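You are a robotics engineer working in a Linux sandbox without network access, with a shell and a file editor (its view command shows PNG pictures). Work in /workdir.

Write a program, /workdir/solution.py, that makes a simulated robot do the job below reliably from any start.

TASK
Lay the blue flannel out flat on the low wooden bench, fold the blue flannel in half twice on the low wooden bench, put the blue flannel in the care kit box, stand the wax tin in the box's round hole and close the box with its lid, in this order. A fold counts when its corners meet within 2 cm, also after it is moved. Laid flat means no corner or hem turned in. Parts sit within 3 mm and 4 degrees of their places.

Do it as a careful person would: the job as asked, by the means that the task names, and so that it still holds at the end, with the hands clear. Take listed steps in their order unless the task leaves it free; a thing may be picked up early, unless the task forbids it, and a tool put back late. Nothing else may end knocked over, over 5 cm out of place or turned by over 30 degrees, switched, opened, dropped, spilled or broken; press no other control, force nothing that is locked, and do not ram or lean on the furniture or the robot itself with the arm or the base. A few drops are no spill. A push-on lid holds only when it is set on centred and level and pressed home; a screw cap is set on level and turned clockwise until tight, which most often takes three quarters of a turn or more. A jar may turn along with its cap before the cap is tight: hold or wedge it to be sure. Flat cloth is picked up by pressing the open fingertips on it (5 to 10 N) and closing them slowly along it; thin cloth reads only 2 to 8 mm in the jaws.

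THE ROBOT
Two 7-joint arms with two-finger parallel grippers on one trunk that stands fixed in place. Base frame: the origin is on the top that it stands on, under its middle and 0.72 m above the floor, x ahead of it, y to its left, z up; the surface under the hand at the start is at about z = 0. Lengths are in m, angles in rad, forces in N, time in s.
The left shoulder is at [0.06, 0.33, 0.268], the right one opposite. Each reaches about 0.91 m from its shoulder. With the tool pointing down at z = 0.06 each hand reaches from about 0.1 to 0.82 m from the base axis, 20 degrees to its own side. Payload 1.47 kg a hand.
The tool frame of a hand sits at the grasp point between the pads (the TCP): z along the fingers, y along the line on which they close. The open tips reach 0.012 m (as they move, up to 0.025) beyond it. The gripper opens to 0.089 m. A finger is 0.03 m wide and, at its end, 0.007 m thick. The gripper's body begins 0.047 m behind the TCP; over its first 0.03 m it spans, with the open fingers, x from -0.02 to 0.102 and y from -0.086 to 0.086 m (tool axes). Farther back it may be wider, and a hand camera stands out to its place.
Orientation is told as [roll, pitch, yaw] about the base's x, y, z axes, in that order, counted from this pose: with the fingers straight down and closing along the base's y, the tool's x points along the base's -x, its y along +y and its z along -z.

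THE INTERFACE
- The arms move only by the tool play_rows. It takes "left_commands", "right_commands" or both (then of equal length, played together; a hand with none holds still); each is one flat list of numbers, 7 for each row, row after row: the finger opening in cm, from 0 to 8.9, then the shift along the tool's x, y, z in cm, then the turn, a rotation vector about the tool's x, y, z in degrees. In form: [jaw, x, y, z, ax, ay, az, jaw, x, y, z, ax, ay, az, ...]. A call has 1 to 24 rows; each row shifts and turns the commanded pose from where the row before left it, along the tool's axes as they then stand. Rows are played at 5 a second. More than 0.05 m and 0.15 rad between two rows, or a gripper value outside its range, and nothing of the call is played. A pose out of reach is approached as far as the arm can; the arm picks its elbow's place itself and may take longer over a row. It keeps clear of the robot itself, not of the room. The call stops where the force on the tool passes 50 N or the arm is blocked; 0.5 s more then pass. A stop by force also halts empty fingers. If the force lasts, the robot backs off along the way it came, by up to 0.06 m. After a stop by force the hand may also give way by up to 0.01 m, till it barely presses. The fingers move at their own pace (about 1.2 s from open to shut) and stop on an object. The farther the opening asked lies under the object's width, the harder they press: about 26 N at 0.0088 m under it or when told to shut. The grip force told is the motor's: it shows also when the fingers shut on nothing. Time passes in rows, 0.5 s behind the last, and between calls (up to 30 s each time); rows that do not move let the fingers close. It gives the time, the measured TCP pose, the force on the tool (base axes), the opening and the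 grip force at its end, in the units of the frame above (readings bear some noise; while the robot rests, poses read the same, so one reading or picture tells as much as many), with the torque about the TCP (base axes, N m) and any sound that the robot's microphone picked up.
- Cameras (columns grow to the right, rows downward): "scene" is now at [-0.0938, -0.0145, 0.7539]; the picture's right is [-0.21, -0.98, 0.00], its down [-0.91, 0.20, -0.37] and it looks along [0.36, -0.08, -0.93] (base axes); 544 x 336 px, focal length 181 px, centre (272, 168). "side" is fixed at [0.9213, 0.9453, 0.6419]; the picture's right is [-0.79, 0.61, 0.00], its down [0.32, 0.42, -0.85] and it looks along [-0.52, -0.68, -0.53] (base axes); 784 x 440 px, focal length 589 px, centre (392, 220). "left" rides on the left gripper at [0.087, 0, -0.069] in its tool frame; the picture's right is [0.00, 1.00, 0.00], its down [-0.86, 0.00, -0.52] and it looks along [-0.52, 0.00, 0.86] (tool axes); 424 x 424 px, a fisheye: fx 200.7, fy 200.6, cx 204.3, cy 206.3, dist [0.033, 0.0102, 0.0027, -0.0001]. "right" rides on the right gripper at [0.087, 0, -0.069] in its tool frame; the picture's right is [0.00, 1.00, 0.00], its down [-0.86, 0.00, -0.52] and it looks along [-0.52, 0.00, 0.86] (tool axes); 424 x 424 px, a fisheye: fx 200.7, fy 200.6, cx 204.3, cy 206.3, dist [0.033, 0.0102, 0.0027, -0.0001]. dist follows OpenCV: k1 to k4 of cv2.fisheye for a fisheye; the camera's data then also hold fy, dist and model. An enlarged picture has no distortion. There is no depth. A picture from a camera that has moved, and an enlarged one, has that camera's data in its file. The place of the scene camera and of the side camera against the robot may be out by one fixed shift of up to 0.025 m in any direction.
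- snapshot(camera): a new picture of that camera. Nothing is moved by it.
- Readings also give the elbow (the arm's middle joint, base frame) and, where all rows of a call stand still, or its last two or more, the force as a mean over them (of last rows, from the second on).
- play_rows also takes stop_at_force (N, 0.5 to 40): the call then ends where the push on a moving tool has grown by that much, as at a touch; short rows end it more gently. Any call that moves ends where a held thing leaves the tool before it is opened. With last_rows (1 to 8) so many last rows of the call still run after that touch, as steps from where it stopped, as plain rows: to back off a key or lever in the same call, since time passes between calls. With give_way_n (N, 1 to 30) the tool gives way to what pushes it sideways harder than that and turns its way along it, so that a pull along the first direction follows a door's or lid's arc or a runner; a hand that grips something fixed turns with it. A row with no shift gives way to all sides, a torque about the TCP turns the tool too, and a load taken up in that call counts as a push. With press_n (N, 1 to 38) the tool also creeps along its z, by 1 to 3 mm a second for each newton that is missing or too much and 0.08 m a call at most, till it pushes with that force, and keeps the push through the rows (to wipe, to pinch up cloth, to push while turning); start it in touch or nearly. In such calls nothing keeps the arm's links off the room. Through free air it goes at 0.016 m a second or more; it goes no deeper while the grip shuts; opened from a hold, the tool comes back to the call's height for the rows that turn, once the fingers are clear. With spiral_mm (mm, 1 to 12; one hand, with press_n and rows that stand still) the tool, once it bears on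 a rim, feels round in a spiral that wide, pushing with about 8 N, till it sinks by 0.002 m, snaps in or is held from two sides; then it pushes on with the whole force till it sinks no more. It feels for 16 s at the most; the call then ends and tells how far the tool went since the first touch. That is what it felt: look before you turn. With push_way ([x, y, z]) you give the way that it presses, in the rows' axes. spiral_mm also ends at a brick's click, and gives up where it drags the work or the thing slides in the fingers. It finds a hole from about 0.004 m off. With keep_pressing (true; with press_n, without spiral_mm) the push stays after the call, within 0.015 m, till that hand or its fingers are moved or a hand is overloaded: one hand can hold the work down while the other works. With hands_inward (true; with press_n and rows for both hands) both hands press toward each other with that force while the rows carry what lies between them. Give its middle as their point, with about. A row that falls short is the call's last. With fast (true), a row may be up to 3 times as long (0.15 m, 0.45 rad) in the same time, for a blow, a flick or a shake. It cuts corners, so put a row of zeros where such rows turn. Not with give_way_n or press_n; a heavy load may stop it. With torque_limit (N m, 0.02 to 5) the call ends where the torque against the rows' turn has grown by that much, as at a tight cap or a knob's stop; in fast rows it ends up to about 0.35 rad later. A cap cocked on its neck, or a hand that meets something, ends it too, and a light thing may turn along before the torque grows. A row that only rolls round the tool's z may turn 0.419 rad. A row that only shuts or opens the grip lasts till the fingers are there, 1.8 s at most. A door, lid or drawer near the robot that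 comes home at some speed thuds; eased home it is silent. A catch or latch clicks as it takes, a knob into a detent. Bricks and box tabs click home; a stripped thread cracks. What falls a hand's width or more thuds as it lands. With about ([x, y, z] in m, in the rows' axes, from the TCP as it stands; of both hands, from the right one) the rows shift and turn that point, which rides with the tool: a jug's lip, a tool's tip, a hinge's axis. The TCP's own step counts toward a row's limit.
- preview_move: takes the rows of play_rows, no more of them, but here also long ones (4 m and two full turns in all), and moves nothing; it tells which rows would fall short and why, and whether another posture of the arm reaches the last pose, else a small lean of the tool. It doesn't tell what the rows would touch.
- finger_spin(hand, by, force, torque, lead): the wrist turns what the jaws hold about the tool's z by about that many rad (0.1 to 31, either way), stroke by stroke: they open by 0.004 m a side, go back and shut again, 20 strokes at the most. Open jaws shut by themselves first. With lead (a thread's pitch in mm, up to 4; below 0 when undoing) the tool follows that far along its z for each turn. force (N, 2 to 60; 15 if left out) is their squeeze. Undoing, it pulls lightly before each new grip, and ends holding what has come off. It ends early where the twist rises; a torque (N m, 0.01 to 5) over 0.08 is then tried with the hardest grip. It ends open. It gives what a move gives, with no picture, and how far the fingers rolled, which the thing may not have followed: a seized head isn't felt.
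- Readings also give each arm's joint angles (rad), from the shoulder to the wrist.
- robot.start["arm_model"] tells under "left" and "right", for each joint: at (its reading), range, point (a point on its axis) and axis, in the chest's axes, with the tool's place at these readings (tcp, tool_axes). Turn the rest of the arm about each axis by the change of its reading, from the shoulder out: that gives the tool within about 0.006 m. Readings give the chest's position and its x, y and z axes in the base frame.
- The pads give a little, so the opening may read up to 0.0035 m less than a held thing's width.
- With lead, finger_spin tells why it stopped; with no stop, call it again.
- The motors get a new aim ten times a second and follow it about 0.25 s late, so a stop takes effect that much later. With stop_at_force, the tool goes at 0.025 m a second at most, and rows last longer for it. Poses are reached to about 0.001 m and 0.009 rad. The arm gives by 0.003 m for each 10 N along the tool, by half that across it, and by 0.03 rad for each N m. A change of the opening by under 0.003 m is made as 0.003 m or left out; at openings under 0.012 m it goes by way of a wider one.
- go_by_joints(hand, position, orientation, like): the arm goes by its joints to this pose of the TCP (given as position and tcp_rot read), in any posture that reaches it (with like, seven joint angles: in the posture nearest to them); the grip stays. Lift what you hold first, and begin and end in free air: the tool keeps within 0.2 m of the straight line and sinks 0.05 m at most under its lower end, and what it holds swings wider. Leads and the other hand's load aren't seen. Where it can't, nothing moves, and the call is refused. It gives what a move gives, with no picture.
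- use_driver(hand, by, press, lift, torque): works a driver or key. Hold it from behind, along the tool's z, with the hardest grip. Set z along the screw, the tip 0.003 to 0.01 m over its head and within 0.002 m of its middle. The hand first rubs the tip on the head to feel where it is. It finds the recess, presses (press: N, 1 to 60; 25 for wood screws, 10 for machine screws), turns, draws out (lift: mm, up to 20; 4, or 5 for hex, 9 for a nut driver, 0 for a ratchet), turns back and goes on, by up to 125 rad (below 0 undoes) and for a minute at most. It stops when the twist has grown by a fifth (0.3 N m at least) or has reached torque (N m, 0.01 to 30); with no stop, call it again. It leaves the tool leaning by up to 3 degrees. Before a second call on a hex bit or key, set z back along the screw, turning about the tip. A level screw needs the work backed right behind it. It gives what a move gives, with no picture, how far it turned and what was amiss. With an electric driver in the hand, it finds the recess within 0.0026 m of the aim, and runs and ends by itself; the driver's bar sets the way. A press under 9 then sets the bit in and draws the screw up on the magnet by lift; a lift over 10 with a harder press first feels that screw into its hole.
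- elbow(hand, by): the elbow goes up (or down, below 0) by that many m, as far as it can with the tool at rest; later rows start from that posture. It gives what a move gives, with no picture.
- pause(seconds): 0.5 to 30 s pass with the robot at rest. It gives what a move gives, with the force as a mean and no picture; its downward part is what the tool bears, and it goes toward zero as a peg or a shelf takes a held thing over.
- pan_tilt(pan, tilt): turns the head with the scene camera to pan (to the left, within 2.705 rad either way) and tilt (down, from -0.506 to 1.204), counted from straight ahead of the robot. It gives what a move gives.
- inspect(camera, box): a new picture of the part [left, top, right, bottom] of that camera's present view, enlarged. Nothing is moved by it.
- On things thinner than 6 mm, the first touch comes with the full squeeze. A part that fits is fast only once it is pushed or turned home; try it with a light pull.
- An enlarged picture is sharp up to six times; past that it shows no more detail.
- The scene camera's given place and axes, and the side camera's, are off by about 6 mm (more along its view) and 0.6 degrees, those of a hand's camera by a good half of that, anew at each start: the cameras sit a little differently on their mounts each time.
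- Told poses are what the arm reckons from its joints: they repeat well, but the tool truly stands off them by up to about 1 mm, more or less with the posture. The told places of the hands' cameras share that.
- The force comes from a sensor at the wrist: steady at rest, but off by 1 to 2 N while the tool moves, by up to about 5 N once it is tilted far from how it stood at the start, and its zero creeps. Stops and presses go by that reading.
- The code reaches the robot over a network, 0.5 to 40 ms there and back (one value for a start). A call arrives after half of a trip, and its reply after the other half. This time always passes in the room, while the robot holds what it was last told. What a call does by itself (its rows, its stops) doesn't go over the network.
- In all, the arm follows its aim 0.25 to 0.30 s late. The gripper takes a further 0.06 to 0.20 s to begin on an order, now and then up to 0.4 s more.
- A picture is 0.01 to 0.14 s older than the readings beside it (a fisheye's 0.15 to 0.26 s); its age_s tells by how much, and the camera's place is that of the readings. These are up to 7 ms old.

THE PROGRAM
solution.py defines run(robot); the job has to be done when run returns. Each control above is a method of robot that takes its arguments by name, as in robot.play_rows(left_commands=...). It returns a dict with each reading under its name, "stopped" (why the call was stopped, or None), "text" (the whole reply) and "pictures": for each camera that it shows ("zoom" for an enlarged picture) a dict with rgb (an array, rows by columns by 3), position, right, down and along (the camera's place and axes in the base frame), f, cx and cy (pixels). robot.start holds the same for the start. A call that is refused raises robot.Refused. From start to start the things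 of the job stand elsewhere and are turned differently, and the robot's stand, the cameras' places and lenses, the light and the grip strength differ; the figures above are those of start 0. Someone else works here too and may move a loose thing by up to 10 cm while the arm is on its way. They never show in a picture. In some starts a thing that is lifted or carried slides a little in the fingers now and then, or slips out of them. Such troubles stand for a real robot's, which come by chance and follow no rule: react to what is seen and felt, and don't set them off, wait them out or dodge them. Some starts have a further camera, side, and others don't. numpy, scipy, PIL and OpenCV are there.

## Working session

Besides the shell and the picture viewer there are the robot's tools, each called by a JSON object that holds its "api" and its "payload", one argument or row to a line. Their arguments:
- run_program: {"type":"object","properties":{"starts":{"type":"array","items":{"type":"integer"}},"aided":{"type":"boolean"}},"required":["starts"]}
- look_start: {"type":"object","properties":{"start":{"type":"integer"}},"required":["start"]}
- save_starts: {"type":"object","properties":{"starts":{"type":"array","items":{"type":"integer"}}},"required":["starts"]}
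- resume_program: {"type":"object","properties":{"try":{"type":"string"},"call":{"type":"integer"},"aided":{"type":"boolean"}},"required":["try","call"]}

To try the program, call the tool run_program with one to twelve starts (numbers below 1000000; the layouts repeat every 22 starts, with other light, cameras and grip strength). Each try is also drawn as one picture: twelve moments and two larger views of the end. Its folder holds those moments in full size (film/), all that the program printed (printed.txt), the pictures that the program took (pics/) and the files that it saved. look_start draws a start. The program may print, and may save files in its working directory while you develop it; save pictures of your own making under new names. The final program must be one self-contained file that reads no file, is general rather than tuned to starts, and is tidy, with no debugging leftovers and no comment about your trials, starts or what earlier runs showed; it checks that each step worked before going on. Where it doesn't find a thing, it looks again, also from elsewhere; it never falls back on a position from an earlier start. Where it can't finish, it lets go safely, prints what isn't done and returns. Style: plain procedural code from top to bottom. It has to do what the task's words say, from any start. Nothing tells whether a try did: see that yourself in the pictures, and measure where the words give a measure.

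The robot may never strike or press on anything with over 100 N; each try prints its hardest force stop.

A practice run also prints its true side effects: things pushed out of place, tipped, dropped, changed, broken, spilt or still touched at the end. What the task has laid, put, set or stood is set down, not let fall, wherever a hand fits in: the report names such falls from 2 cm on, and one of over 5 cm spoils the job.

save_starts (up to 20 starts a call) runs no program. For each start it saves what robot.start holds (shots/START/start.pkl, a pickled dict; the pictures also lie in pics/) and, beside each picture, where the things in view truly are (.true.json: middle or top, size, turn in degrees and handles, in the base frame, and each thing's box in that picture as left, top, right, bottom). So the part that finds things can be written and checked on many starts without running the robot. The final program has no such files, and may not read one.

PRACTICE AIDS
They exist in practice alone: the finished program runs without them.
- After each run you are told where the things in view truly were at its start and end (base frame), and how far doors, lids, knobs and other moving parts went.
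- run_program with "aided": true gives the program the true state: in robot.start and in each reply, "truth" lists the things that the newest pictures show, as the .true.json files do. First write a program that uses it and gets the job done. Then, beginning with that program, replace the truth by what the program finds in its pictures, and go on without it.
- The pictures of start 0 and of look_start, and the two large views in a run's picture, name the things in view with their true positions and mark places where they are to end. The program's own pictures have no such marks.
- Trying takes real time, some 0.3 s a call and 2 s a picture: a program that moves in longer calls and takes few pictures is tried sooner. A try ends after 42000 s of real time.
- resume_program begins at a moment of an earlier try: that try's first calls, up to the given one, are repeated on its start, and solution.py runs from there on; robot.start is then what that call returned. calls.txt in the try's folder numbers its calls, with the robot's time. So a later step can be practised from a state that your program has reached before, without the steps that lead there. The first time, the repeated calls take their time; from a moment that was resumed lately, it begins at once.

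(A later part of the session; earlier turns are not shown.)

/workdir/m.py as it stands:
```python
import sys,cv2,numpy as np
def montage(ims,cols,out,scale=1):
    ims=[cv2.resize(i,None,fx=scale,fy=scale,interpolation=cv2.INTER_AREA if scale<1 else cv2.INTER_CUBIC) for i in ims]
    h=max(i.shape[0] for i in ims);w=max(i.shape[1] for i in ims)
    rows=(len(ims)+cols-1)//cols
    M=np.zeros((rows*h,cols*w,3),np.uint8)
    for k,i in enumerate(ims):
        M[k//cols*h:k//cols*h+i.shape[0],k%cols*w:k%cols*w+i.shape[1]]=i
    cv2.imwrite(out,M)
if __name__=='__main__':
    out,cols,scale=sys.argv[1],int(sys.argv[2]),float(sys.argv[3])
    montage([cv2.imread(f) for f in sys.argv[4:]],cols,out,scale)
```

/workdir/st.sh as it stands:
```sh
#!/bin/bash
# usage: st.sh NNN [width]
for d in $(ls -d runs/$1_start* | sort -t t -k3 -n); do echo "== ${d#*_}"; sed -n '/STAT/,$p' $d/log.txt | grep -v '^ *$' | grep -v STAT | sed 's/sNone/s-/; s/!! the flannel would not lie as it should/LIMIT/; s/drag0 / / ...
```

```bash
cd /workdir && cat src/find.py src/rigidact.py
```

```text
# ---------------------------------------------------------------- looking for things

SWEEPS = ([(0.69, 0.27), (0.47, 0.05), (0.25, -0.17)], [(0.3, 0.45), (0.55, -0.05), (0.22, 0.02)])
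MIDDLE = np.array([0.45, 0.05])


def sweep(k):
    """Pictures of the whole bench, from high up."""
    TAG[0] = "sweep"
    return [look_down(xy, 0.42, -2.4, ahead=0.04) for xy in SWEEPS[k % 2]]


def guess(name, pics, centre, half):
    """A thing's place in these pictures, or None. The lid may lie on the bench, on the box or against it."""
    rough, fit, heights = {"box": (rough_box, fit_box, [RIM]), "lid": (rough_lid, fit_lid, [LID_TOP, LID_SEATED, 0.03]),
                           "tin": (rough_tin, fit_rings, [TIN_TOP, TIN_TOP + 0.01])}[name]
    best, most = None, -1.0
    for z in heights:
        place = rough(pics, centre, half, z)
        if place is not None:
            place, share = fit(pics, place)
            best, most = (place, share) if share > most else (best, most)
        if most > 0.7:
            break
    return best, most


def search(name, pics=None):
    """The rough place of a thing, wherever on the bench it is."""
    for k in range(4):
        pics = pics or sweep(k)
        if name == "flannel":
            views = [view for view in (cloth_view(pic, pic["position"], 0.45) for pic in pics) if view]
            place = max(views, key=lambda view: view["area"] * (1 + view["whole"]))["centre"] if views else None
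        else:
            place = guess(name, pics, MIDDLE, 0.55)[0]
        if place is not None:
            return place
        pics = None
    raise Trouble("the %s is nowhere to be seen" % name)


def locate(name, yaw=None):
    """Measures the box, the lid or the tin from above; returns that picture."""
    for k in range(5):
        TAG[0] = name
        pic = look_down(AT[name], 0.22 if name == "tin" else 0.33, yaw, aside=(0, 0, 0.03, -0.03, 0)[k])
        place, share = guess(name, [pic], AT[name], 0.3)
        if place is None or (k == 2 and share < 0.4):
            AT[name] = search(name)
            continue
        if name == "tin":
            check(name, place, share)
            TAG[0] = "tin zoom"
            place, share = fit_rings([enlarged(pic, np.c_[rectangle(place, 0, (0.11, 0.11)), np.full(4, place[3])])], place)
        moved, AT[name] = np.linalg.norm(place[:2] - AT[name][:2]), place
        check(name, place, share)
        if moved < 0.03 and share > (0.5 if k < 3 else 0.25):
            return pic
    raise Trouble("could not measure the " + name)


def margin_round(outline, margin):
    out = outline - outline.mean(0)
    return np.c_[outline + margin * out / np.linalg.norm(out, axis=1)[:, None], np.zeros(len(out))]


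def see_flannel(height):
    """A view of the whole flannel from above, from an enlarged picture if that shows it whole."""
    for _ in range(5):
        TAG[0] = "flannel"
        z = 0.012 if "box" in AT and point_gaps(AT["flannel"], footprint("box")) < 0 else 0.002
        view = cloth_view(look_down(AT["flannel"], height), AT["flannel"], z=z)
        if view is None:
            AT["flannel"] = search("flannel")
            continue
        AT["flannel"] = (view["outline"].min(0) + view["outline"].max(0)) / 2
        if view["whole"]:
            TAG[0] = "zoom"
            close = cloth_view(enlarged(view["pic"], margin_round(view["outline"], 0.02)), AT["flannel"], z=z)
            return close if close and close["whole"] else view
        height = min(height + 0.06, 0.45)
    raise Trouble("could not see the whole flannel")


def circle(hand, outline, enlarge=True):
    """Plain and enlarged pictures of what lies within an outline, from up to four sides."""
    centre, radius = cv2.minEnclosingCircle(outline.astype(np.float32))
    centre, height = np.array(centre), np.clip(2 * radius + 0.05, 0.28, 0.4)
    turns = angle_of(centre - SHOULDER[hand]) - 1.0 - 0.95 * np.arange(4)
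    plain, close = [], []
    for yaw, ahead, aside, higher in zip(turns, (0.07, 0.04, 0.03, 0.08), (0.06, -0.06, 0.06, -0.06), (0.04, 0, 0, 0.04)):
        p = look_pose(hand, centre, height + higher, yaw, ahead, aside)
        if holds(other(hand)) and route_gap([(hand, p)]) < 0.015:
            continue
        TAG[0] = "survey"
        plain.append(look_from(hand, p))
        TAG[0] = "close"
        if enlarge:
            close.append(enlarged(plain[-1], margin_round(outline, 0.02)))
    if not MOUNT[hand].any():
        calibrate(hand, ROBOT["bench pictures"] + plain, centre)
        ROBOT["bench pictures"] += plain
    return plain, close


def corners_around(hand, outline):
    """The likely corners of the flannel within an outline, and the flannel's own outline."""
    plain, close = ([view for view in (cloth_view(pic, outline.mean(0), 0.32) for pic in pics) if view] for pics in circle(hand, outline))
    if not plain:
        raise Trouble("the flannel is not where it was")
    corners = likely_corners(close)
    note_corners(corners)
    return corners, max(plain, key=lambda view: view["area"] * (1 + view["whole"]))["outline"]


def find_things(pics):
    for name in ("box", "lid", "tin"):
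        AT[name] = search(name, pics)
        check(name, AT[name], 1)


def survey():
    """Finds all four things, and how the left camera sits on its hand."""
    pics = sweep(0)
    learn_bench(pics)
    ROBOT["bench pictures"] = list(pics)
    AT["flannel"] = search("flannel", pics)
    for k in range(3):
        circle("left", rectangle(AT["flannel"] + 0.1 * np.sign(k) * heading(2.5 * k), 0, (0.2, 0.2)), enlarge=False)
        if MOUNT["left"].any():
            return find_things(pics)
    raise Trouble("could not find how the camera sits on the hand")

# ---------------------------------------------------------------- handling the tin and the lid

def grasp(grip, least, most):
    """Comes down on a thing, shuts the left hand on it and checks its width."""
    must(move({"left": changed(grip, z=grip[2] + 0.03)}))
    must(move({"left": grip}, step=0.01, stop_at_force=8))
    must(move({"left": changed(grip, jaw=0)}, rest=2))
    note_bite(["left"])
    if not least < width("left") < most:
        raise Trouble("the fingers missed")


def carry(name, path, **options):
    """Moves what the left hand holds; should it slip out, it is looked for where the hand then was."""
    stopped = move({"left": path}, **options)
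    AT[name][:3] = measured("left")[[0, 1, 3]]
    must(stopped)


def seat(goal):
    """Lowers what the left hand holds to the goal, feeling for the way in if it meets an edge. Returns how far it stays above."""
    must(move({"left": changed(goal, z=goal[2] + 0.014)}, step=0.02, rest=1))
    move({"left": changed(goal, z=goal[2] - 0.004)}, step=0.002, stop_at_force=4)
    STAT.append("touch%.1f" % (1000 * (measured("left")[2] - goal[2])))
    if measured("left")[2] > goal[2] + 0.002:
        play({"left": [measured("left")] * 3}, press_n=8, spiral_mm=5)
        STAT.append("spiral%.1f" % (1000 * (measured("left")[2] - goal[2])))
    return measured("left")[2] - goal[2]


def release():
    p = changed(measured("left"), jaw=width("left") + 0.022)
    must(move({"left": p}, rest=2))
    must(move({"left": leaned("left", changed(p, z=max(p[2] + 0.05, 0.1), toward=(0, 0)))}, step=0.02))


def height_at(xy, about, yaw, press=0, rub=0.0):
    """Presses on a top with the shut fingertips and tells how high it is. One that is too high is rubbed round, so that it drops in."""
    p = leaned("left", pose(xy, about, yaw, 0))
    travel({"left": changed(p, z=about + 0.06)})
    must(move({"left": changed(p, z=about + 0.016)}, step=0.01, jaw_step=0.02, rest=1))
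    move({"left": changed(p, z=about - 0.008)}, step=0.002, stop_at_force=3)
    top = measured("left")[2]
    STAT.append("top%.1f" % (1000 * top))
    if press and (top > about + 0.0015 or not rub):
        turns = np.arange(0, 7.1, np.pi / 4) if rub else np.zeros(4)
        play({"left": [changed(p, xy=xy + by, z=top) for by in [0, 0, *(rub * heading(turns)), 0, 0]]}, press_n=press)
        top = min(top, measured("left")[2] + 0.0003 * press)
        STAT.append("pressed%.1f" % (1000 * top))
    must(move({"left": changed(p, z=about + 0.06, jaw=0.02)}, step=0.02))
    return top


def tin_turn(end_yaw):
    """The hand's yaw at the tin: with the camera away from the mast and the fingers clear of the box."""
    tin, box = AT["tin"][:2], footprint("box")
    if point_gaps(tin, box) < 0:
        return end_yaw
    wanted = end_yaw + wrap(angle_of(-tin) - end_yaw) * (point_gaps(tin, box) > 0.1)
    yaws = within_turn("left", tin, wanted + np.radians(np.arange(-90, 91, 10)))
    return yaws[(np.minimum(shapes_gap(rectangle(tin, yaws, (0.03, 0.125)), box), 0.012) - 0.001 * np.abs(yaws - wanted)).argmax()]


def place_tin():
    """Tells whether the tin stands in the hole; if not, carries it there, low over the bench."""
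    end_yaw = best_turn("left", pose(AT["box"], 0.1, AT["box"][2] + np.pi / 2, 0), 2 * np.pi)[3]
    locate("box", end_yaw)
    hole, outward = placed(AT["box"], HOLE), left_of(heading(AT["box"][2]))
    end_yaw += wrap(angle_of(outward) - end_yaw)
    locate("tin", tin_turn(end_yaw))
    tin, top, yaw = AT["tin"][:2].copy(), TIN_TOP, tin_turn(end_yaw)
    gap = point_gaps(tin, footprint("box"))
    boxed = gap < 0
    if boxed:
        top = height_at(tin, TIN_TOP + FLOOR, end_yaw, 4 * (np.linalg.norm(tin - hole[:2]) < 0.008), 0.005)
        STAT.append("tin off%.1f" % (1000 * np.linalg.norm(tin - hole[:2])))
        if top < TIN_TOP + FLOOR + 0.0015 and np.linalg.norm(tin - hole[:2]) < 0.012:
            return True
    grip = pose(tin, top - 0.014 - 0.005 * (not boxed), yaw, 0.078)
    must(move({"left": changed(grip, z=0.08)}))
    grasp(grip, 0.046, 0.056)
    ready = pose(hole[:2] + 0.087 * outward, 0.03, end_yaw, 0)
    if boxed:
        path = [changed(grip, z=0.07, jaw=0), changed(ready, z=0.07)]
    else:
        clear = tin + unit(tin - AT["box"][:2]) * 1.5 * max(0.07 - gap, 0)
        along = heading(AT["box"][2]) * np.clip((clear - ready[:2]) @ heading(AT["box"][2]), -0.19, 0.19)
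        path = [changed(grip, z=0.03, jaw=0), changed(grip, xy=clear, z=0.03, jaw=0), changed(ready, xy=ready[:2] + along)]
    carry("tin", path + [ready], step=0.03, rest=1)
    TAG[0] = "tin held"
    pic, hand = picture("left"), measured("left")
    held, plain = fit_rings([pic], np.r_[hand[:2], 0, hand[2] + top - grip[2]], lifts=np.arange(-0.008, 0.005, 0.002))
    hole, plainer = fit_rings([pic], np.r_[hole[:2], 0, INSERT], (HOLE_RADIUS,))
    foot = held[3] - TIN_TOP - hand[2]
    STAT.append("held x%.1f z%.1f s%.2f/%.2f" % ((held[:2] - hand[:2]) @ outward * 1000, foot * 1000, plain, plainer))
    if min(plain, plainer) < 0.5 or np.linalg.norm(held[:2] - hand[:2]) > 0.0055:
        raise Trouble("the tin has slid in the fingers")
    goal = leaned("left", pose(hole[:2] + hand[:2] - held[:2], FLOOR - foot, hand[3], 0))
    carry("tin", [changed(p, z=RIM + 0.005 - foot) for p in (ready, goal)], step=0.035)
    seat(goal)
    release()
    return False


def lid_turns():
    """The hand's yaws at the lid and at the box, with the lid's short side along the hand's x."""
    options = []
    for k, m in product(range(-4, 3), range(-4, 3)):
        path = [pose(AT["lid"], 0.1, AT["lid"][2] + k * np.pi, 0), pose(AT["box"], 0.1, AT["box"][2] + m * np.pi, 0)]
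        options.append((10 * min(wrist_room("left", path), 0.9) - abs(path[1][3] - path[0][3]), path[0][3], path[1][3]))
    return max(options)[1:]


def see_lid():
    """Measures the lid from two places, with its height and its tilt. Returns the hand's yaw at the lid."""
    pic = locate("lid", lid_turns()[0])
    TAG[0] = "lid close"
    yaw = lid_turns()[0]
    near = look_from("left", leaned("left", pose(AT["lid"], AT["lid"][3] + 0.11, yaw, OPEN)))
    lid, share = fit_lid([pic, near], AT["lid"], np.eye(6))
    check("lid", lid, share)
    if share < 0.5:
        raise Trouble("the lid is not where it was")
    AT["lid"] = lid
    return lid_turns()[0]


def place_lid():
    """Tells whether the lid sits on the box; if not, sets it on, or else down in front of the box for a new start."""
    if point_gaps(AT["lid"][:2], footprint("box")) > 0.05:
        locate("box", lid_turns()[1])
    yaw, lid = see_lid(), AT["lid"].copy()
    end_yaw, on_bench = lid_turns()[1], lid[3] < LID_TOP + 0.005
    STAT.append("lid z%.1f t%.1f" % (1000 * lid[3], np.degrees(np.hypot(*lid[4:]))))
    if abs(lid[3] - LID_SEATED) < 0.008 and np.hypot(*lid[4:]) < 0.05:
        spot = lid[:2] + 0.04 * unit(SHOULDER["left"] - lid[:2])
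        if height_at(spot, LID_SEATED, angle_of(lid[:2] - spot) - np.pi / 2, 12) < LID_SEATED + 0.0018:
            return True
    grip = leaned("left", pose(placed(lid, [0, 0, 0.005]), max(lid[3], LID_TOP) + 0.005 if not on_bench else LID_TOP + 0.005, yaw, 0.06))
    must(move({"left": changed(grip, z=grip[2] + 0.06)}))
    grasp(grip, 0.012, 0.028)
    toward = heading(AT["box"][2]) * np.sign(heading(AT["box"][2]) @ AT["box"][:2])
    ready = pose(AT["box"][:2] - 0.27 * toward, 0.035, end_yaw, 0)
    goal = leaned("left", pose(AT["box"], LID_SEATED + 0.005, end_yaw, 0))
    if on_bench:
        carry("lid", [changed(grip, z=0.035, jaw=0), ready], step=0.025, turn=0.08, rest=1)
        TAG[0] = "lid held"
        pic, hand = picture("left"), measured("left")
        held, share = fit_lid([pic], np.r_[hand[:2], hand[3], hand[2] - 0.005, 0, 0], np.vstack([np.r_[heading(hand[3]), 0, 0, 0, 0], np.eye(6)[2:5]]),
                              (0.007, 0.002))
        check("lid", held, share)
        off = held[:2] - hand[:2]
        STAT.append("held x%.1f z%.1f a%.1f s%.2f" % (off @ heading(hand[3]) * 1000, (held[3] - hand[2] + 0.005) * 1000, np.degrees(held[2] - hand[3]), share))
        if share < 0.75 or held[3] < hand[2] - 0.009 or np.linalg.norm(off) > 0.005:
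            raise Trouble("the lid has slid in the fingers")
        goal = changed(goal, xy=goal[:2] - off, yaw=end_yaw - held[2] + hand[3])
        carry("lid", [changed(ready, z=0.09), changed(goal, z=0.09)], step=0.03)
        if seat(goal) < 0.0035:
            AT["lid"] = np.r_[AT["box"][:3], LID_SEATED, 0, 0]
            release()
            return False
    carry("lid", [changed(measured("left"), z=0.095), changed(ready, z=0.095), ready], step=0.025)
    AT["lid"][3:] = LID_TOP, 0, 0
    free_hands()
    return False


def persist(step, what):
    """Repeats a step till it finds its work done."""
    for _ in range(V["tries"]):
        try:
            if step():
                return
        except Trouble as trouble:
            note_trouble(trouble)
            free_hands()
    raise Trouble(what)
```

```bash
cd /workdir && ./st.sh 044 200
```

```text
== start2
 32s s- a0.28 [ 89 100] o0.28 z64: (l2* r3)drag12 tease l2(24,24):70 tease r3(60,44):59 share0.85 
 70s s- a0.31 [ 88 102] o0.32 z52: (l2* r3) tease l2(28,16):70 
 96s s- a0.39 [103 134 186 228] o0.39 z48: (l2* r3) (26,60)z-0.1 l5.3 (36,48)z-0.2 r2.1 span4 
 157s s- a0.85 [219 283 286 292] o0.83 z25: (l1* r0) (60,60)z0.5 l2.8 (60,60)z0.2 r2.8 span-8 
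 231s s- a0.98 D14/4 [284 286 289 293] o0.96 z13: hem0 291 lx:38/rx:38 
 250s s0 a1.01 D9/2 [291 294 295 296] o0.98 z12: diag 13 in45 pull5.2 
 269s s0 a1.02 D3/-4 [293 295 295 296] o0.99 z11: way128 turn-7 tip0.35 l3.2/r2.8 sym-132,-130,131,129 l2.8/r2.8 
 311s s1 a0.52 [2 3] o0.51 z11: 
  g03 skim p1.0 g45 z16.0 l0.0 gathered(0 0) z14.5 lifted(0 0) w0.0 after(0 0) 
  g12 skim p3.5 g30 z10.9 l0.0 gathered(1 0) z2.1 lifted(1 0) w0.0 after(1 0) 
  g03 skim p2.0 g45 z13.6 l0.0 gathered(3 0) z2.3 lifted(1 0) w0.0 after(1 1) 
  g12 skim p1.0 g30 z15.7 l0.0 gathered(0 0) z15.2 lifted(0 0) w0.0 after(0 0) 
  g03 skim p3.5 g45 z10.0 l0.0 gathered(7 4) z2.4 lifted(1 1) w0.0 after(4 4) 
  g12 skim p2.0 g30 z14.0 l0.0 gathered(0 0) z11.9 lifted(0 0) w0.0 after(0 0) 
  s03 slide p1.0 z16.1 z14.7 slid(0 0) 
  s12 slide p2.5 z13.2 z6.4 slid(0 0) 
 447s s- a0.52 [2 4] o0.51 z13: skim p2.0 g40 z12.9 l0.0 skim p3.0 g40 z11.4 l0.0 skim p4.0 g40 z9.4 l0.0 skim p5.0 g40 z8.6 l2.4 l2.4 
 514s s- a0.31 [57 71] o0.32 z37: 
 518s s- a0.32 [57 71] o0.32 z37: (lx* r3) tease r3(42,60):70 
 549s s- a0.45 [ 57 119] o0.43 z36: (lx* r3) (60,60)z2.6 tease lx(60,60):70 LIMIT
== start3
 32s s- a0.30 [ 97 108] o0.29 z58: (l2* r3)drag35 tease l2(60,30):70 tease r3(60,18):70 share0.62 
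 65s s- a0.35 [117 119] o0.33 z57: (l1* rx)drag326 tease l1(22,20):70 
 93s s- a0.41 [122 163 163 217] o0.40 z57: (l1* rx)drag355 (60,60)z0.5 l2.4 (lx* r0) (60,44)z0.0 r2.9 span-8 
 176s s0 a1.00 D-6/-2 [280 284 285 294] o0.96 z16: hem0 287 lx:32/rx:32 
 196s s0 a1.02 D3/-1 [291 291 293 295] o1.00 z8: diag 20 in45 pull4.9 
 216s s0 a1.03 D9/3 [293 295 295 296] o1.00 z7: way134 turn-0 tip0.35 l2.9/r2.4 sym-132,-131,130,130 l2.9/r2.4 
 254s s1 a0.53 [4 7] o0.52 z10: hem r way-9 turn-53 tip0.55 
   in10 p11 l4.0/r2.9 sym128,-124,-131,128 
   in10 p14 l3.2/r4.0 sym125,-130,-137,125 l3.2/r3.6 
 315s s- a0.28 [23] o0.27 z23: 
  g0123 skim p3.5 g45 z8.8 l4.3 gathered(22 5 8 21) z5.0 lifted(39 1 1 36) w4.3 after(17 3 3 23) 
  g2013 skim p2.0 g30 z13.6 l3.2 gathered(9 4 8 14) z10.7 lifted(9 19 9 9) w3.2 after(10 12 9 13) 
  g0213 skim p1.0 g45 z14.6 l2.9 gathered(18 9 7 9) z9.2 lifted(36 10 8 23) w2.9 after(16 9 8 7) 
  g0123 skim p3.5 g30 z8.7 l3.6 gathered(10 1 3 9) z6.7 lifted(17 2 1 20) w3.6 after(4 1 1 4) 
  g0123 skim p2.0 g45 z12.5 l10.8 gathered(17 5 6 12) z5.7 lifted(30 2 4 31) w10.3 after(4 4 4 20) 
  g0231 skim p1.0 g30 z13.6 l5.6 gathered(14 2 2 3) z11.2 lifted(23 2 24 1) w5.6 after(3 1 5 0) 
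  s3210 slide p1.0 z14.5 z10.4 slid(4 1 0 7) 
  s3210 slide p2.5 z11.6 z4.1 slid(13 11 11 14) 
 455s s- a0.27 [52] o0.27 z27: skim p2.0 g40 z11.5 l9.2 skim p1.4 g40 z13.5 l2.9 l2.9 
 511s s- a0.37 [61 94] o0.36 z31: 
 513s s- a0.37 [61 94] o0.36 z31: (lx* r3) tease lx(60,28):70 tease r3(28,18):70 share0.68 
 551s s- a0.39 [ 71 126 162 163] o0.39 z31: (lx* r3)drag23 tease lx(60,30):64 LIMIT
== start9
 28s s- a0.30 [ 95 109] o0.30 z62: (l2* r3)drag24 tease l2(38,32):70 
 56s s- a0.35 [106 108] o0.36 z47: (l2* r3) (60,56)z0.7 l2.9 (60,60)z-0.1 r2.9 span4 
 128s s- a0.97 D22/17 [274 285 287 293] o0.97 z15: hem0 302 lx:33/rx:24 
 148s s- a0.99 D17/16 [285 286 292 294] o0.98 z7: hem1 287 lx:29/rx:33 
 169s s0 a1.00 D7/7 [291 292 292 294] o1.00 z7: diag 13 in45 pull6.7 
 189s s0 a1.00 D-5/-7 [289 290 294 295] o0.99 z8: way-49 turn-15 tip0.35 l2.9/r2.9 sym-129,-132,126,131 l2.9/r2.9 
 227s s1 a0.52 [ 2 18] o0.52 z10: 
  g12 skim p3.5 g45 z9.8 l0.9 gathered(4 26) z2.4 lifted(3 33) w0.9 after(6 17) 
  g30 skim p2.0 g30 z11.7 l0.0 gathered(1 1) z2.5 lifted(1 0) w0.0 after(2 1) 
  g21 skim p1.0 g45 z13.9 l0.0 gathered(0 0) z7.9 lifted(0 0) w0.0 after(11 11) 
  g30 skim p3.5 g30 z8.8 l0.9 gathered(2 3) z2.4 lifted(1 1) w0.3 after(1 2) 
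  g03 skim p2.0 g45 z12.7 l0.0 gathered(1 1) z2.3 lifted(1 0) w0.0 after(14 14) 
  g21 skim p1.0 g30 z14.8 l0.0 gathered(0 0) z11.5 lifted(0 0) w0.0 after(0 0) 
  s03 slide p1.0 z14.9 z12.1 slid(0 0) 
  s21 slide p2.5 z10.7 z4.1 slid(11 14) 
 373s s- a0.51 [ 7 15] o0.50 z16: skim p2.0 g40 z11.5 l0.0 skim p3.0 g40 z11.1 l2.0 l2.0 
 422s s- a0.40 [ 64 170 191 197] o0.41 z39: 
 424s s- a0.41 [ 64 170 191 197] o0.41 z39: (lx* r2) tease lx(22,60):70 
 451s s- a0.41 [ 56 167 198 200] o0.41 z39: (lx* r2) tease lx(28,24):70 
 478s s- a0.41 [ 55 167 198 202] o0.42 z39: (lx* r2) (28,24)z2.4 tease lx(28,24):70 
 513s s- a0.42 [ 55 167 198 207] o0.42 z39: (lx r2*)drag252 !! the hands would meet 
 547s s- a0.42 [ 55 167 198 207] o0.42 z39: !! no corner can be taken 
 582s s- a0.42 [ 55 167 198 207] o0.42 z39: shake skim p2.0 g40 z13.0 l2.0 l2.0 LIMIT
== start10
 28s s- a0.33 [ 96 108] o0.32 z53: (lx r0*)drag29 tease lx(28,28):70 tease r0(42,16):70 share1.00 refused 
 68s s- a0.42 [150 171 188 205] o0.42 z44: (l2* r3)drag46 (58,60)z-0.4 l2.7 (lx* r3) (60,60)z0.0 r2.4 span4 
 154s s- a0.95 D20/15 [276 281 284 293] o0.93 z16: hem0 307 lx:22/rx:25 
 174s s- a1.00 D18/19 [284 291 295 298] o0.99 z10: hem1 284 lx:26/rx:34 
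 195s s0 a1.01 D9/7 [291 294 295 296] o1.00 z7: diag 13 in45 pull6.7 
 214s s0 a1.00 D-3/-4 [291 292 294 296] o0.99 z7: way-63 turn-22 tip0.35 l2.7/r2.7 sym-131,-134,126,129 l2.7/r2.7 
 257s s1 a0.52 [2 4] o0.51 z12: hem l way5 turn-22 tip0.55 
   in10 p11 l4.8/r3.2 sym131,-132,-134,131 l4.8/r3.2 
 297s s- a0.27 [18] o0.26 z26: 
  g3012 skim p2.0 g45 z12.4 l2.0 gathered(10 8 8 7) z8.3 lifted(16 9 10 12) w2.0 after(13 11 10 12) 
  g3021 skim p1.0 g30 z14.3 l0.8 gathered(2 4 3 1) z12.3 lifted(22 3 2 1) w0.8 after(15 3 2 1) 
  g3021 skim p3.5 g45 z9.7 l2.4 gathered(30 6 8 9) z6.4 lifted(43 8 8 10) w2.4 after(18 8 8 8) 
  g3021 skim p2.0 g30 z13.1 l0.0 gathered(10 1 1 1) z8.4 lifted(10 1 1 1) w0.0 after(21 1 1 1) 
  g0231 skim p1.0 g45 z14.7 l2.0 gathered(2 2 8 2) z9.8 lifted(0 1 23 0) w2.0 after(0 1 4 0) 
  g0213 skim p3.5 g30 z9.5 l2.4 gathered(8 7 7 13) z3.9 lifted(6 6 6 37) w2.4 after(12 12 11 11) 
  s0123 slide p1.0 z14.0 z11.1 slid(0 0 0 0) 
  s0123 slide p2.5 z10.9 z3.4 slid(0 0 0 1) 
 416s s- a0.28 [30] o0.29 z23: skim p2.0 g40 z12.0 l1.2 skim p1.4 g40 z13.6 l0.8 skim p2.4 g40 z11.8 l2.7 l2.7 
 476s s- a0.31 [48 69] o0.31 z43: 
 479s s- a0.31 [48 69] o0.31 z43: (l3* r0) tease l3(40,34):62 tease r0(28,60):70 share0.96 
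 514s s- a0.30 [73 89] o0.31 z36: (l3* r0) tease l3(34,16):70 
 546s s- a0.31 [75 88] o0.31 z38: (l3* r0) (16,16)z-1.0 l8.4 (42,60)z-0.2 r2.7 span-8 LIMIT
== start13
 29s s- a0.29 [ 97 117] o0.28 z55: (l2* r3)drag55 tease l2(60,24):70 tease r3(60,50):70 share0.64 
 63s s- a0.37 [111 124 141 206] o0.37 z55: (l2* r3) (44,48)z-0.2 l2.9 (60,60)z-0.3 r2.9 span9 
 135s s- a0.96 D18/14 [279 286 288 293] o0.94 z15: hem0 305 lx:39/rx:39 
 156s s0 a1.00 D17/16 [289 289 296 296] o1.00 z7: diag 13 in45 pull9.8 
 175s s0 a1.01 D-3/-4 [291 294 295 295] o1.00 z6: way-53 turn-7 tip0.35 l2.9/r2.9 sym-131,-132,127,131 l2.9/r2.9 
 214s s1 a0.52 [2 5] o0.51 z11: hem l way15 turn-22 tip0.55 
   in10 p11 l5.2/r3.6 sym133,-132,-132,132 l4.8/r3.6 
 255s s2 a0.27 [13] o0.26 z21: 
  g3012 skim p1.0 g30 z14.0 l0.0 gathered(0 0 0 0) z12.8 lifted(0 0 0 0) w0.0 after(1 1 0 0) 
  g3012 skim p3.5 g45 z8.5 l6.4 gathered(18 22 18 6) z5.4 lifted(26 31 31 6) w6.4 after(10 16 15 4) 
  g3012 skim p2.0 g30 z16.6 l2.0 gathered(12 11 6 3) z14.1 lifted(13 10 6 1) w2.0 after(12 16 9 1) 
  g3102 skim p1.0 g45 z15.2 l3.2 gathered(20 6 22 2) z9.5 lifted(27 13 29 2) w3.2 after(11 19 22 2) 
  g3012 skim p3.5 g30 z14.9 l2.0 gathered(20 25 1 1) z5.7 lifted(16 4 2 2) w2.0 after(9 7 4 3) 
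  g0312 skim p2.0 g45 z12.1 l2.0 gathered(16 6 6 5) z5.9 lifted(5 15 6 6) w2.0 after(12 14 11 11) 
  s3210 slide p2.5 z9.4 z5.1 slid(23 16 17 17) 
  s3012 slide p1.0 z13.5 z8.3 slid(2 0 0 1) 
 394s s- a0.26 [18] o0.26 z29: skim p2.0 g40 z11.0 l2.9 l2.3 
 423s s- a0.50 [ 71 175 187 236] o0.49 z32: 
 425s s- a0.50 [ 71 175 187 236] o0.49 z32: (l3* rx) tease l3(32,18):70 tease rx(18,60):70 share1.00 
 461s s- a0.62 [ 77 185 217 259] o0.60 z30: (l3* rx) tease rx(18,60):70 
 495s s- a0.71 [117 164 219 231] o0.69 z33: (lx rx*)drag112 (20,60)z1.3 r3.2 !! no second corner can be taken 
 574s s- a0.75 [161 212 226 246] o0.74 z37: (lx r0*)drag71 (60,20)z1.5 tease r0(60,20):-1 LIMIT
== start15
 31s s- a0.29 [ 81 108] o0.29 z58: (l2* rx)drag220 tease l2(60,20):70 
 58s s- a0.35 [ 96 107] o0.35 z45: (l2* rx)drag207 tease l2(60,16):70 
 86s s- a0.39 [111 123 179 203] o0.40 z38: (l2* rx)drag227 (60,56)z0.2 l2.8 (lx* r0) (60,22)z4.3 tease r0(60,22):70 (lx* r3) (60,60)z0.3 r2.3 span-16 
 207s s- a0.95 D33/28 [268 272 282 293] o0.93 z17: hem0 272 lx:45/rx:14 
 229s s- a0.99 D21/18 [288 291 291 292] o0.98 z9: hem1 290 l1:0/r0:23 
 249s s- a0.99 D23/21 [286 289 293 295] o0.98 z9: hem2 289 l2:32/r3:0 
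 272s s- a0.98 D23/20 [287 291 291 293] o0.98 z9: hem0 294 lx:30/r1:4 
 292s s- a0.97 D25/22 [284 287 292 294] o0.97 z11: hem1 282 l1:0/rx:36 
 312s s- a0.98 D23/20 [284 290 293 293] o0.97 z9: hem2 291 lx:31/r1:0 
 334s s- a0.97 D23/21 [287 289 290 291] o0.97 z9: (l1* r0) (60,60)z0.5 l2.8 (60,60)z0.3 r2.8 span-8 
 405s s- a0.98 D8/15 [279 287 287 290] o0.97 z15: hem0 295 lx:35/rx:35 LIMIT
== start16
 31s s- a0.25 [ 89 118] o0.25 z54: (l2* r3)drag62 tease l2(24,58):70 tease r3(60,50):70 share0.84 refused 
 66s s- a0.41 [107 127 200 203] o0.41 z43: (l2* r3) (60,60)z0.1 l2.4 (60,60)z-0.3 r2.7 span4 
 132s s- a0.97 D15/19 [277 287 287 293] o0.96 z15: hem0 292 lx:34/rx:42 
 153s s- a0.99 D11/13 [286 288 294 295] o0.98 z9: hem1 286 l2:0/rx:34 
 175s s0 a1.00 D-3/-1 [294 294 295 296] o0.99 z7: way-54 turn-15 tip0.35 l2.7/r2.7 sym-133,-132,127,129 l2.7/r2.7 
 214s s1 a0.51 [2 2] o0.51 z8: hem l way13 turn-22 tip0.55 
   in10 p11 l4.8/r4.5 sym132,-133,-132,130 l4.5/r3.6 
 251s s2 a0.27 [18] o0.27 z16: 
  g3012 skim p2.0 g45 z11.8 l3.9 gathered(11 12 3 1) z6.9 lifted(24 30 2 3) w3.9 after(10 12 3 4) 
  g0312 skim p1.0 g30 z13.4 l4.5 gathered(9 18 3 2) z10.2 lifted(23 29 2 2) w4.5 after(8 10 2 1) 
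  g3012 skim p3.5 g45 z9.8 l4.5 gathered(20 16 5 9) z6.0 lifted(32 23 2 2) w3.9 after(9 18 1 1) 
  g0132 skim p2.0 g30 z11.4 l5.1 gathered(8 4 17 5) z5.5 lifted(23 6 21 5) w5.1 after(18 7 8 6) 
  g3012 skim p1.0 g45 z14.5 l11.7 gathered(23 19 5 4) z7.2 lifted(38 33 3 3) w10.8 after(35 18 3 4) 
  g0123 skim p3.5 g30 z8.6 l2.1 gathered(5 3 3 17) z4.6 lifted(5 1 1 19) w2.1 after(9 2 2 25) 
  s0132 slide p1.0 z15.2 z13.5 slid(17 8 27 7) 
  s0123 slide p2.5 z10.6 z4.5 slid(30 20 21 23) 
 396s s- a0.29 [36] o0.30 z21: skim p2.0 g40 z12.0 l4.8 skim p1.4 g40 z13.9 l3.9 skim p1.0 g40 z14.0 l3.3 skim p1.0 g40 z14.3 l3.9 skim p5.0 g40 z6.7 l5.7 l5.1 
 506s s- a0.37 [16 23] o0.37 z34: 
 510s s- a0.36 [16 23] o0.37 z34: (lx* r1)drag65 (60,60)z1.8 tease lx(60,60):55 
 546s s- a0.36 [14 22] o0.36 z34: (lx* r1) (60,60)z0.1 l3.3 (60,60)z0.6 r2.7 span4 LIMIT
== start17
 32s s- a0.31 [ 89 103] o0.30 z50: (l2* r3)drag63 tease l2(60,22):70 tease r3(60,16):62 share0.81 
 66s s- a0.38 [132 133 170 225] o0.38 z57: (l2* rx)drag179 tease l2(60,20):70 
 92s s- a0.48 [123 155 220 236] o0.48 z55: (l2* r3) (60,60)z0.0 l2.6 (60,40)z0.4 r2.3 span-8 
 157s s- a0.86 [202 268 277 280] o0.84 z33: hem0 280 lx:93/rx:31 
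 178s s- a0.97 D48/36 [263 274 280 292] o0.95 z14: hem1 278 lx:0/rx:38 
 198s s- a0.99 D39/26 [275 279 285 287] o0.97 z10: hem2 292 lx:30/r3:11 
 221s s0 a0.99 D32/21 [284 285 287 293] o0.98 z15: diag 13 in45 pull11.3 
 242s s0 a1.01 D25/15 [286 289 289 293] o0.99 z16: diag 13 in45 pull9.4 
 262s s0 a1.00 D13/3 [287 287 287 290] o0.98 z16: diag 13 in45 pull5.6 
 282s s0 a1.00 D14/4 [287 288 289 289] o0.98 z16: way-50 turn-15 tip0.35 l2.6/r2.6 sym-131,-141,118,122 l2.6/r2.6 
 319s s- a0.53 [28 30] o0.53 z18: 
  g12 skim p2.0 g30 z12.8 l0.0 gathered(0 0) z8.3 lifted(0 0) w0.0 after(0 0) 
  g30 skim p1.0 g45 z15.4 l0.0 gathered(0 0) z12.5 lifted(0 0) w0.0 after(0 0) 
  g12 skim p3.5 g30 z10.2 l0.0 gathered(1 2) z1.8 lifted(1 0) w0.0 after(1 1) 
  g30 skim p2.0 g45 z13.3 l0.0 gathered(2 1) z1.8 lifted(1 1) w0.0 after(9 10) 
  g12 skim p1.0 g30 z14.8 l0.0 gathered(0 0) z13.5 lifted(0 0) w0.0 after(0 0) 
  g30 skim p3.5 g45 z9.5 l3.3 gathered(12 8) z2.5 lifted(26 2) w1.7 after(17 3) 
  s21 slide p2.5 z12.2 z6.2 slid(0 1) 
  s30 slide p1.0 z15.0 z14.2 slid(0 0) 
 454s s- a0.51 [13 34] o0.50 z20: skim p2.0 g40 z12.8 l0.0 skim p3.0 g40 z11.3 l0.0 skim p4.0 g40 z9.2 l2.3 l2.3 
 513s s- a0.31 [14 28] o0.31 z31: 
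 515s s- a0.31 [14 28] o0.31 z31: (lx* rx) (60,60)z1.1 l9.2 (54,60)z0.2 r10.6 span-16 LIMIT
== start18
 31s s- a0.30 [ 83 107] o0.30 z64: (l2* r3)drag12 tease l2(60,30):70 tease r3(60,40):70 share0.66 refused 
 66s s- a0.37 [ 97 111] o0.37 z54: (l2* r3) (60,48)z-0.2 l2.5 (60,60)z0.2 r2.5 span4 
 125s s0 a0.98 D18/21 [285 286 288 293] o0.96 z11: hem0 300 lx:32/rx:32 
 145s s0 a1.00 D14/17 [284 290 296 296] o0.99 z9: diag 13 in45 pull10.0 
 164s s0 a1.01 D-3/-0 [291 293 296 296] o0.99 z8: way-59 turn-15 tip0.35 l2.8/r2.8 sym-130,-130,127,133 l2.8/r2.8 
 203s s1 a0.52 [2 5] o0.51 z10: 
  g21 skim p3.5 g30 z6.9 l1.9 gathered(22 3) z2.2 lifted(43 2) w1.9 after(9 6) 
  g21 skim p2.0 g45 z9.9 l2.8 gathered(16 5) z2.3 lifted(33 1) w2.8 after(15 17) 
  g03 skim p1.0 g30 z12.5 l0.0 gathered(0 0) z8.4 lifted(0 0) w0.0 after(0 1) 
  g21 skim p3.5 g45 z7.8 l3.1 gathered(8 5) z2.1 lifted(33 5) w2.8 after(17 10) 
  g03 skim p2.0 g30 z10.2 l0.0 gathered(0 4) z1.5 lifted(0 2) w0.0 after(1 1) 
  g21 skim p1.0 g45 z12.5 l0.0 gathered(3 0) z1.5 lifted(4 0) w0.0 after(21 18) 
  s03 slide p2.5 z8.7 z1.8 slid(16 15) 
  s21 slide p1.0 z12.5 z5.9 slid(10 0) 
 343s s- a0.51 [13 21] o0.51 z17: skim p2.0 g40 z10.1 l1.9 l1.9 
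 375s s- a0.53 [ 41 131 172 200] o0.54 z24: 
 377s s- a0.54 [ 41 131 172 200] o0.54 z24: (l2* rx)drag25 tease l2(20,48):70 
 405s s- a0.55 [ 41 146 187 205] o0.55 z22: (l2* rx)drag13 tease l2(20,60):70 
 432s s- a0.55 [ 40 146 186 208] o0.55 z22: (l2* rx)drag131 (20,60)z-0.4 l3.1 (l2* rx) (44,60)z2.5 tease rx(44,60):70 (l2* rx) (60,60)z1.0 r2.8 span-16 
 552s s- a0.70 [134 215 218 280] o0.69 z25: (l2* rx)drag44 (60,52)z0.0 l8.1 !! no second corner can be taken LIMIT
== start19
 29s s- a0.29 [ 79 113] o0.30 z62: (l2* r3)drag45 (60,60)z0.1 l2.7 (l2* r3) (60,60)z0.4 r3.6 span-8 
 112s s- a0.94 D46/40 [264 275 278 289] o0.93 z17: hem0 290 lx:54/rx:53 
 133s s0 a1.00 D23/21 [287 288 291 291] o0.97 z7: diag 13 in45 pull11.2 
 153s s0 a1.02 D3/1 [289 294 295 296] o1.00 z7: diag 13 in45 pull4.9 
 172s s0 a1.01 D-1/-3 [289 293 294 295] o0.99 z7: way-57 turn-15 tip0.35 l2.7/r2.7 sym-131,-130,126,131 l2.7/r2.7 
 213s s1 a0.52 [4 4] o0.51 z11: hem l way10 turn-22 tip0.55 
   in10 p11 l2.7/r4.0 sym132,-131,-132,126 
   in10 p14 l3.2/r4.8 sym131,-132,-133,125 l2.7/r4.0 
 274s s- a0.30 [54] o0.29 z28: 
  g3012 skim p1.0 g30 z13.9 l0.0 gathered(0 0 0 0) z11.8 lifted(0 0 0 0) w0.0 after(0 0 0 0) 
  g3012 skim p3.5 g45 z9.7 l2.3 gathered(10 7 4 3) z4.6 lifted(27 1 1 5) w2.3 after(9 2 4 5) 
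  g3012 skim p2.0 g30 z12.9 l0.0 gathered(0 0 0 1) z6.8 lifted(0 0 0 0) w0.0 after(5 4 3 4) 
  g3012 skim p1.0 g45 z15.4 l0.0 gathered(0 0 0 0) z12.8 lifted(0 0 0 0) w0.0 after(0 0 0 0) 
  g3012 skim p3.5 g30 z10.0 l0.0 gathered(7 4 4 3) z4.1 lifted(1 3 3 2) w0.0 after(1 2 3 2) 
  g3012 skim p2.0 g45 z13.6 l0.8 gathered(2 1 0 1) z4.7 lifted(1 0 0 0) w0.8 after(0 0 0 0) 
  s3012 slide p2.5 z11.7 z5.6 slid(0 0 0 0) 
  s3012 slide p1.0 z14.8 z13.1 slid(0 0 0 0) 
 424s s- a0.29 [49] o0.29 z27: skim p2.0 g40 z12.9 l0.0 skim p3.0 g40 z11.3 l0.0 skim p4.0 g40 z8.6 l0.0 skim p5.0 g40 z7.1 l0.0 skim p5.0 g40 z6.3 l1.3 l0.8 
 508s s- a0.29 [51] o0.29 z26: 
 510s s- a0.29 [51] o0.29 z26: (l0* rx)drag265 tease l0(60,30):70 
 541s s- a0.29 [51] o0.29 z26: (l0* rx)drag291 (60,32)z2.2 tease l0(60,32):70 LIMIT
== start20
 30s s- a0.32 [ 69 104] o0.32 z66: (l2* rx)drag234 tease l2(60,28):70 
 58s s- a0.42 [ 91 104] o0.43 z66: (l2* rx)drag154 (60,60)z-0.2 l2.5 (l2* r3) (60,60)z-0.2 r2.5 span-2 
 131s s- a0.98 D18/13 [281 289 289 290] o0.97 z10: hem0 296 lx:39/rx:39 
 152s s0 a1.00 D14/12 [289 289 295 295] o0.99 z6: diag 13 in45 pull8.4 
 171s s0 a1.01 D1/-0 [291 294 294 296] o0.98 z7: way-53 turn-7 tip0.35 l2.8/r2.8 sym-132,-130,126,130 l2.8/r2.8 
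 212s s1 a0.52 [3 5] o0.51 z9: hem l way7 turn-30 tip0.55 
   in10 p11 l5.6/r3.6 sym133,-131,-133,131 l5.3/r3.1 
 253s s2 a0.26 [12] o0.26 z21: 
  g3012 skim p2.0 g30 z12.7 l0.0 gathered(1 2 2 2) z4.0 lifted(3 1 2 2) w0.0 after(17 11 13 13) 
  g0312 skim p1.0 g45 z14.3 l0.0 gathered(0 0 0 0) z11.6 lifted(0 0 0 0) w0.0 after(0 0 0 0) 
  g0312 skim p3.5 g30 z8.7 l0.0 gathered(4 10 3 4) z4.0 lifted(0 5 1 1) w0.0 after(0 1 1 1) 
  g3012 skim p2.0 g45 z12.5 l2.0 gathered(14 11 11 11) z4.9 lifted(11 11 11 10) w0.0 after(12 12 11 12) 
  g0312 skim p1.0 g30 z13.5 l0.0 gathered(0 0 0 0) z9.9 lifted(0 0 0 0) w0.0 after(0 2 0 0) 
  g0312 skim p3.5 g45 z8.0 l2.8 gathered(3 8 2 2) z4.6 lifted(4 23 2 2) w2.8 after(12 9 11 11) 
  s3012 slide p2.5 z11.0 z4.1 slid(19 12 13 13) 
  s0123 slide p1.0 z14.0 z9.6 slid(0 0 0 0) 
 389s s- a0.28 [24] o0.28 z23: skim p2.0 g40 z12.0 l1.7 l0.0 
 430s s- a0.27 [22] o0.28 z23: 
 433s s- a0.28 [22] o0.28 z23: (lx* rx) tease rx(60,16):62 
 470s s- a0.28 [25] o0.28 z23: (l3* rx)drag279 tease l3(16,50):54 
 498s s- a0.28 [25] o0.28 z23: (l3* rx)drag325 (16,38)z2.1 tease l3(16,38):31 
 538s s- a0.28 [26] o0.28 z23: (l3* rx)drag355 (16,44)z2.0 tease l3(16,44):0 LIMIT
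== start21
 30s s- a0.28 [ 68 113] o0.28 z51: (l2* r3)drag57 (56,54)z0.3 l8.9 (lx* r3) (60,60)z-0.9 r3.2 span-58 
 107s s- a0.92 [238 286 291 294] o0.91 z19: hem0 246 lx:35/rx:18 
 127s s- a0.96 D18/14 [260 291 293 293] o0.94 z16: (l1* r0) (60,60)z0.3 l2.9 (60,60)z-0.6 r2.4 span4 
 191s s- a0.99 D4/1 [283 289 289 294] o0.98 z11: hem0 301 lx:36/rx:36 
 210s s0 a1.00 D3/-0 [288 293 294 295] o0.99 z7: way119 turn-15 tip0.35 l2.9/r2.9 sym-131,-129,127,130 l2.9/r2.9 
 252s s1 a0.52 [6 7] o0.51 z10: hem r way-1 turn-30 tip0.55 
   in10 p11 l3.2/r6.5 sym130,-133,-133,129 l2.9/r6.5 
 293s s2 a0.27 [20] o0.26 z21: 
  g0231 skim p3.5 g30 z9.2 l0.0 gathered(2 2 1 3) z3.5 lifted(2 3 2 1) w0.0 after(4 4 3 0) 
  g0312 skim p2.0 g45 z11.5 l0.4 gathered(2 2 1 1) z4.1 lifted(1 0 0 1) w0.0 after(5 4 4 4) 
  g0312 skim p1.0 g30 z14.7 l0.0 gathered(0 0 0 0) z12.2 lifted(0 0 0 0) w0.0 after(0 0 0 0) 
  g0312 skim p3.5 g45 z9.1 l4.3 gathered(24 10 5 5) z4.7 lifted(30 28 2 2) w4.3 after(13 16 7 8) 
  g0312 skim p2.0 g30 z14.0 l0.0 gathered(18 26 12 12) z5.1 lifted(17 26 12 12) w0.0 after(15 24 2 2) 
  g0213 skim p1.0 g45 z14.4 l0.0 gathered(0 0 0 0) z12.4 lifted(0 0 0 0) w0.0 after(0 0 0 0) 
  s0213 slide p2.5 z11.3 z5.0 slid(2 1 0 1) 
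  s0123 slide p1.0 z14.9 z12.1 slid(0 0 0 0) 
 418s s- a0.27 [23] o0.28 z24: skim p2.0 g40 z13.2 l2.9 l2.9 
 453s s- a0.28 [23 30] o0.28 z32: 
 455s s- a0.28 [23 30] o0.28 z32: (l0* rx) tease l0(22,50):62 tease rx(16,32):70 share1.00 
 488s s- a0.28 [22 33] o0.28 z34: (l0* rx) tease l0(30,28):54 tease rx(16,36):70 share1.00 
 522s s- a0.27 [22 35] o0.28 z43: (l0* rx) (32,28)z2.2 tease l0(32,28):-1 
 548s s- a0.28 [23 34] o0.28 z39: (l0* rx)drag52 (32,36)z2.4 tease l0(32,36):-1 LIMIT
```

```bash
cd /workdir && cat f2err.py dev.py ten.py | head -150
```

```text
# signed corner places after second folds: f2err.py NNN...
exec(open('/workdir/dev.py').read())
import re,ast
for r in sys.argv[1:]:
 for d in sorted(glob.glob(f'runs/{r}_start*'),key=lambda d:int(d.split('start')[1])):
    prev=None; way=None; V=''
    for l in open(d+'/log.txt'):
        if "'bias2'" in l: V=re.search(r"'bias2': [\d.]+",l)[0]
        m=re.search(r'landing \[.*\] way (-?\d+)',l)
        if m: way=heading(np.radians(float(m[1])))
        if 'shape' in l: shape=l.split('shape')[1].strip()
        m=re.search(r'(seen \w+|fold landed|box landed|scoop lifted) true (\[\[.*\]\])',l)
        if not m: continue
        oc=np.array(ast.literal_eval(m[2]))
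        if np.linalg.norm(oc[:,None]-oc[None],axis=-1).max()<.07 and way is not None:
            q=oc[:,:2]-oc[:,:2].mean(0)
            w=way if oc[:,0].mean()<.55 else heading(np.pi/4)
            print(d[5:],V[9:],l[1:7],m[1][:11].ljust(11),' '.join('%d:(%3.0f %3.0f z%2.0f)'%(k,-1000*q[k]@w,1000*q[k]@left_of(w),1000*oc[k,2]) for k in range(4)),'max %.0f'%(1000*np.linalg.norm(oc[:,None]-oc[None],axis=-1).max()), shape[-32:] if 'seen' in m[1] else '')
import glob,json,sys,pickle,os,time
from m import montage
for _f in ('head','vis','clothvis','motion','rigid','plan'):
    if os.path.exists(f'/workdir/src/{_f}.py'): exec(open(f'/workdir/src/{_f}.py').read())
np.set_printoptions(precision=4,suppress=True,linewidth=170)
def log(*a): print(*a)
def loadpic(f,camera=None):
    p=json.load(open(f.replace('.png','.json')))
    for k in('position','right','down','along'):p[k]=np.array(p[k])
    p['rgb']=cv2.imread(f)[...,::-1].copy()
    p['camera']=camera or f.split('_')[-1][:-4]
    return p
def load(i):
    s=pickle.load(open(f'/workdir/shots/{i}/start.pkl','rb'));th={}
    for f in glob.glob(f'/workdir/shots/{i}/pics/*.true.json'):
        for t in json.load(open(f))['things']: th[t['name']]=t
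    for k,p in s['pictures'].items(): p['camera']=k
    return s,th
def events(d):
    ev=pickle.load(open(glob.glob(d+'/**/events.pkl',recursive=True)[0],'rb'))
    fs=[f for f in sorted(glob.glob(d+'/pics/*.png')) if not os.path.basename(f).startswith('000_')]
    fs=fs[-len(ev):] if len(fs)>len(ev) else fs
    for e,f in zip(ev,fs): e['file']=f
    return ev
def evpic(e):
    MOUNT.update(e['mount']); return loadpic(e['file'],e['camera'])
def etruth(e,name):
    for t in e['truth'] or []:
        if t['name']==name: return t
def disp(im): return np.ascontiguousarray(np.clip(im,0,255).astype(np.uint8)[::-1,::-1,::-1])
def dpx(c,half,P,cell=0.001): return (int(round((c[1]+half-P[1])/cell-.5)),int(round((c[0]+half-P[0])/cell-.5)))
def label(im,t):
    im=np.ascontiguousarray(im); cv2.putText(im,t,(3,16),0,.55,(0,0,0),3); cv2.putText(im,t,(3,16),0,.55,(255,255,255),1); return im
exec(open('/workdir/dev.py').read())
import re,ast
for r in sys.argv[1:]:
 for d in sorted(glob.glob(f'runs/{r}_start*'),key=lambda d:int(d.split('start')[1])):
    L=open(d+'/log.txt').read().split('\n')
    for i,l in enumerate(L):
        if 'fold top true' in l:
            b=[x for x in L[i-4:i] if ' bite ' in x][-2:]
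            P=[];F=[];W=[]
            for x in b:
                m=re.search(r'bite \w+ \[([^\]]*)\] F (\[.*?\]) w ([\d.]+) ([\d.]+)',x); P.append(np.array(m[1].split(),float)); F.append(np.array(ast.literal_eval(m[2]))); W.append((float(m[3])*1000,float(m[4])))
            a=P[0][:2]-P[1][:2]
            if np.linalg.norm(a)>.2: continue
            g=[np.array(re.search(r'gathered \w+ \[([^\]]*)\]',x)[1].split(),float) for x in L[:i] if 'gathered left' in x or 'gathered right' in x][-2:]
            q=np.array(ast.literal_eval(re.search(r'true (\[\[.*\]\])',[x for x in L[i:] if 'fold landed' in x][0])[1]))
            print(d[5:],'dist %.1f -> %.1f'%(1000*np.linalg.norm(g[0][:2]-g[1][:2]),1000*np.linalg.norm(a)),'tension %.1f %.1f'%(-F[0][:2]@unit(a),F[1][:2]@unit(a)),W,'res %.0f'%(1000*np.linalg.norm(q[:,None]-q[None],axis=-1).max()))
```

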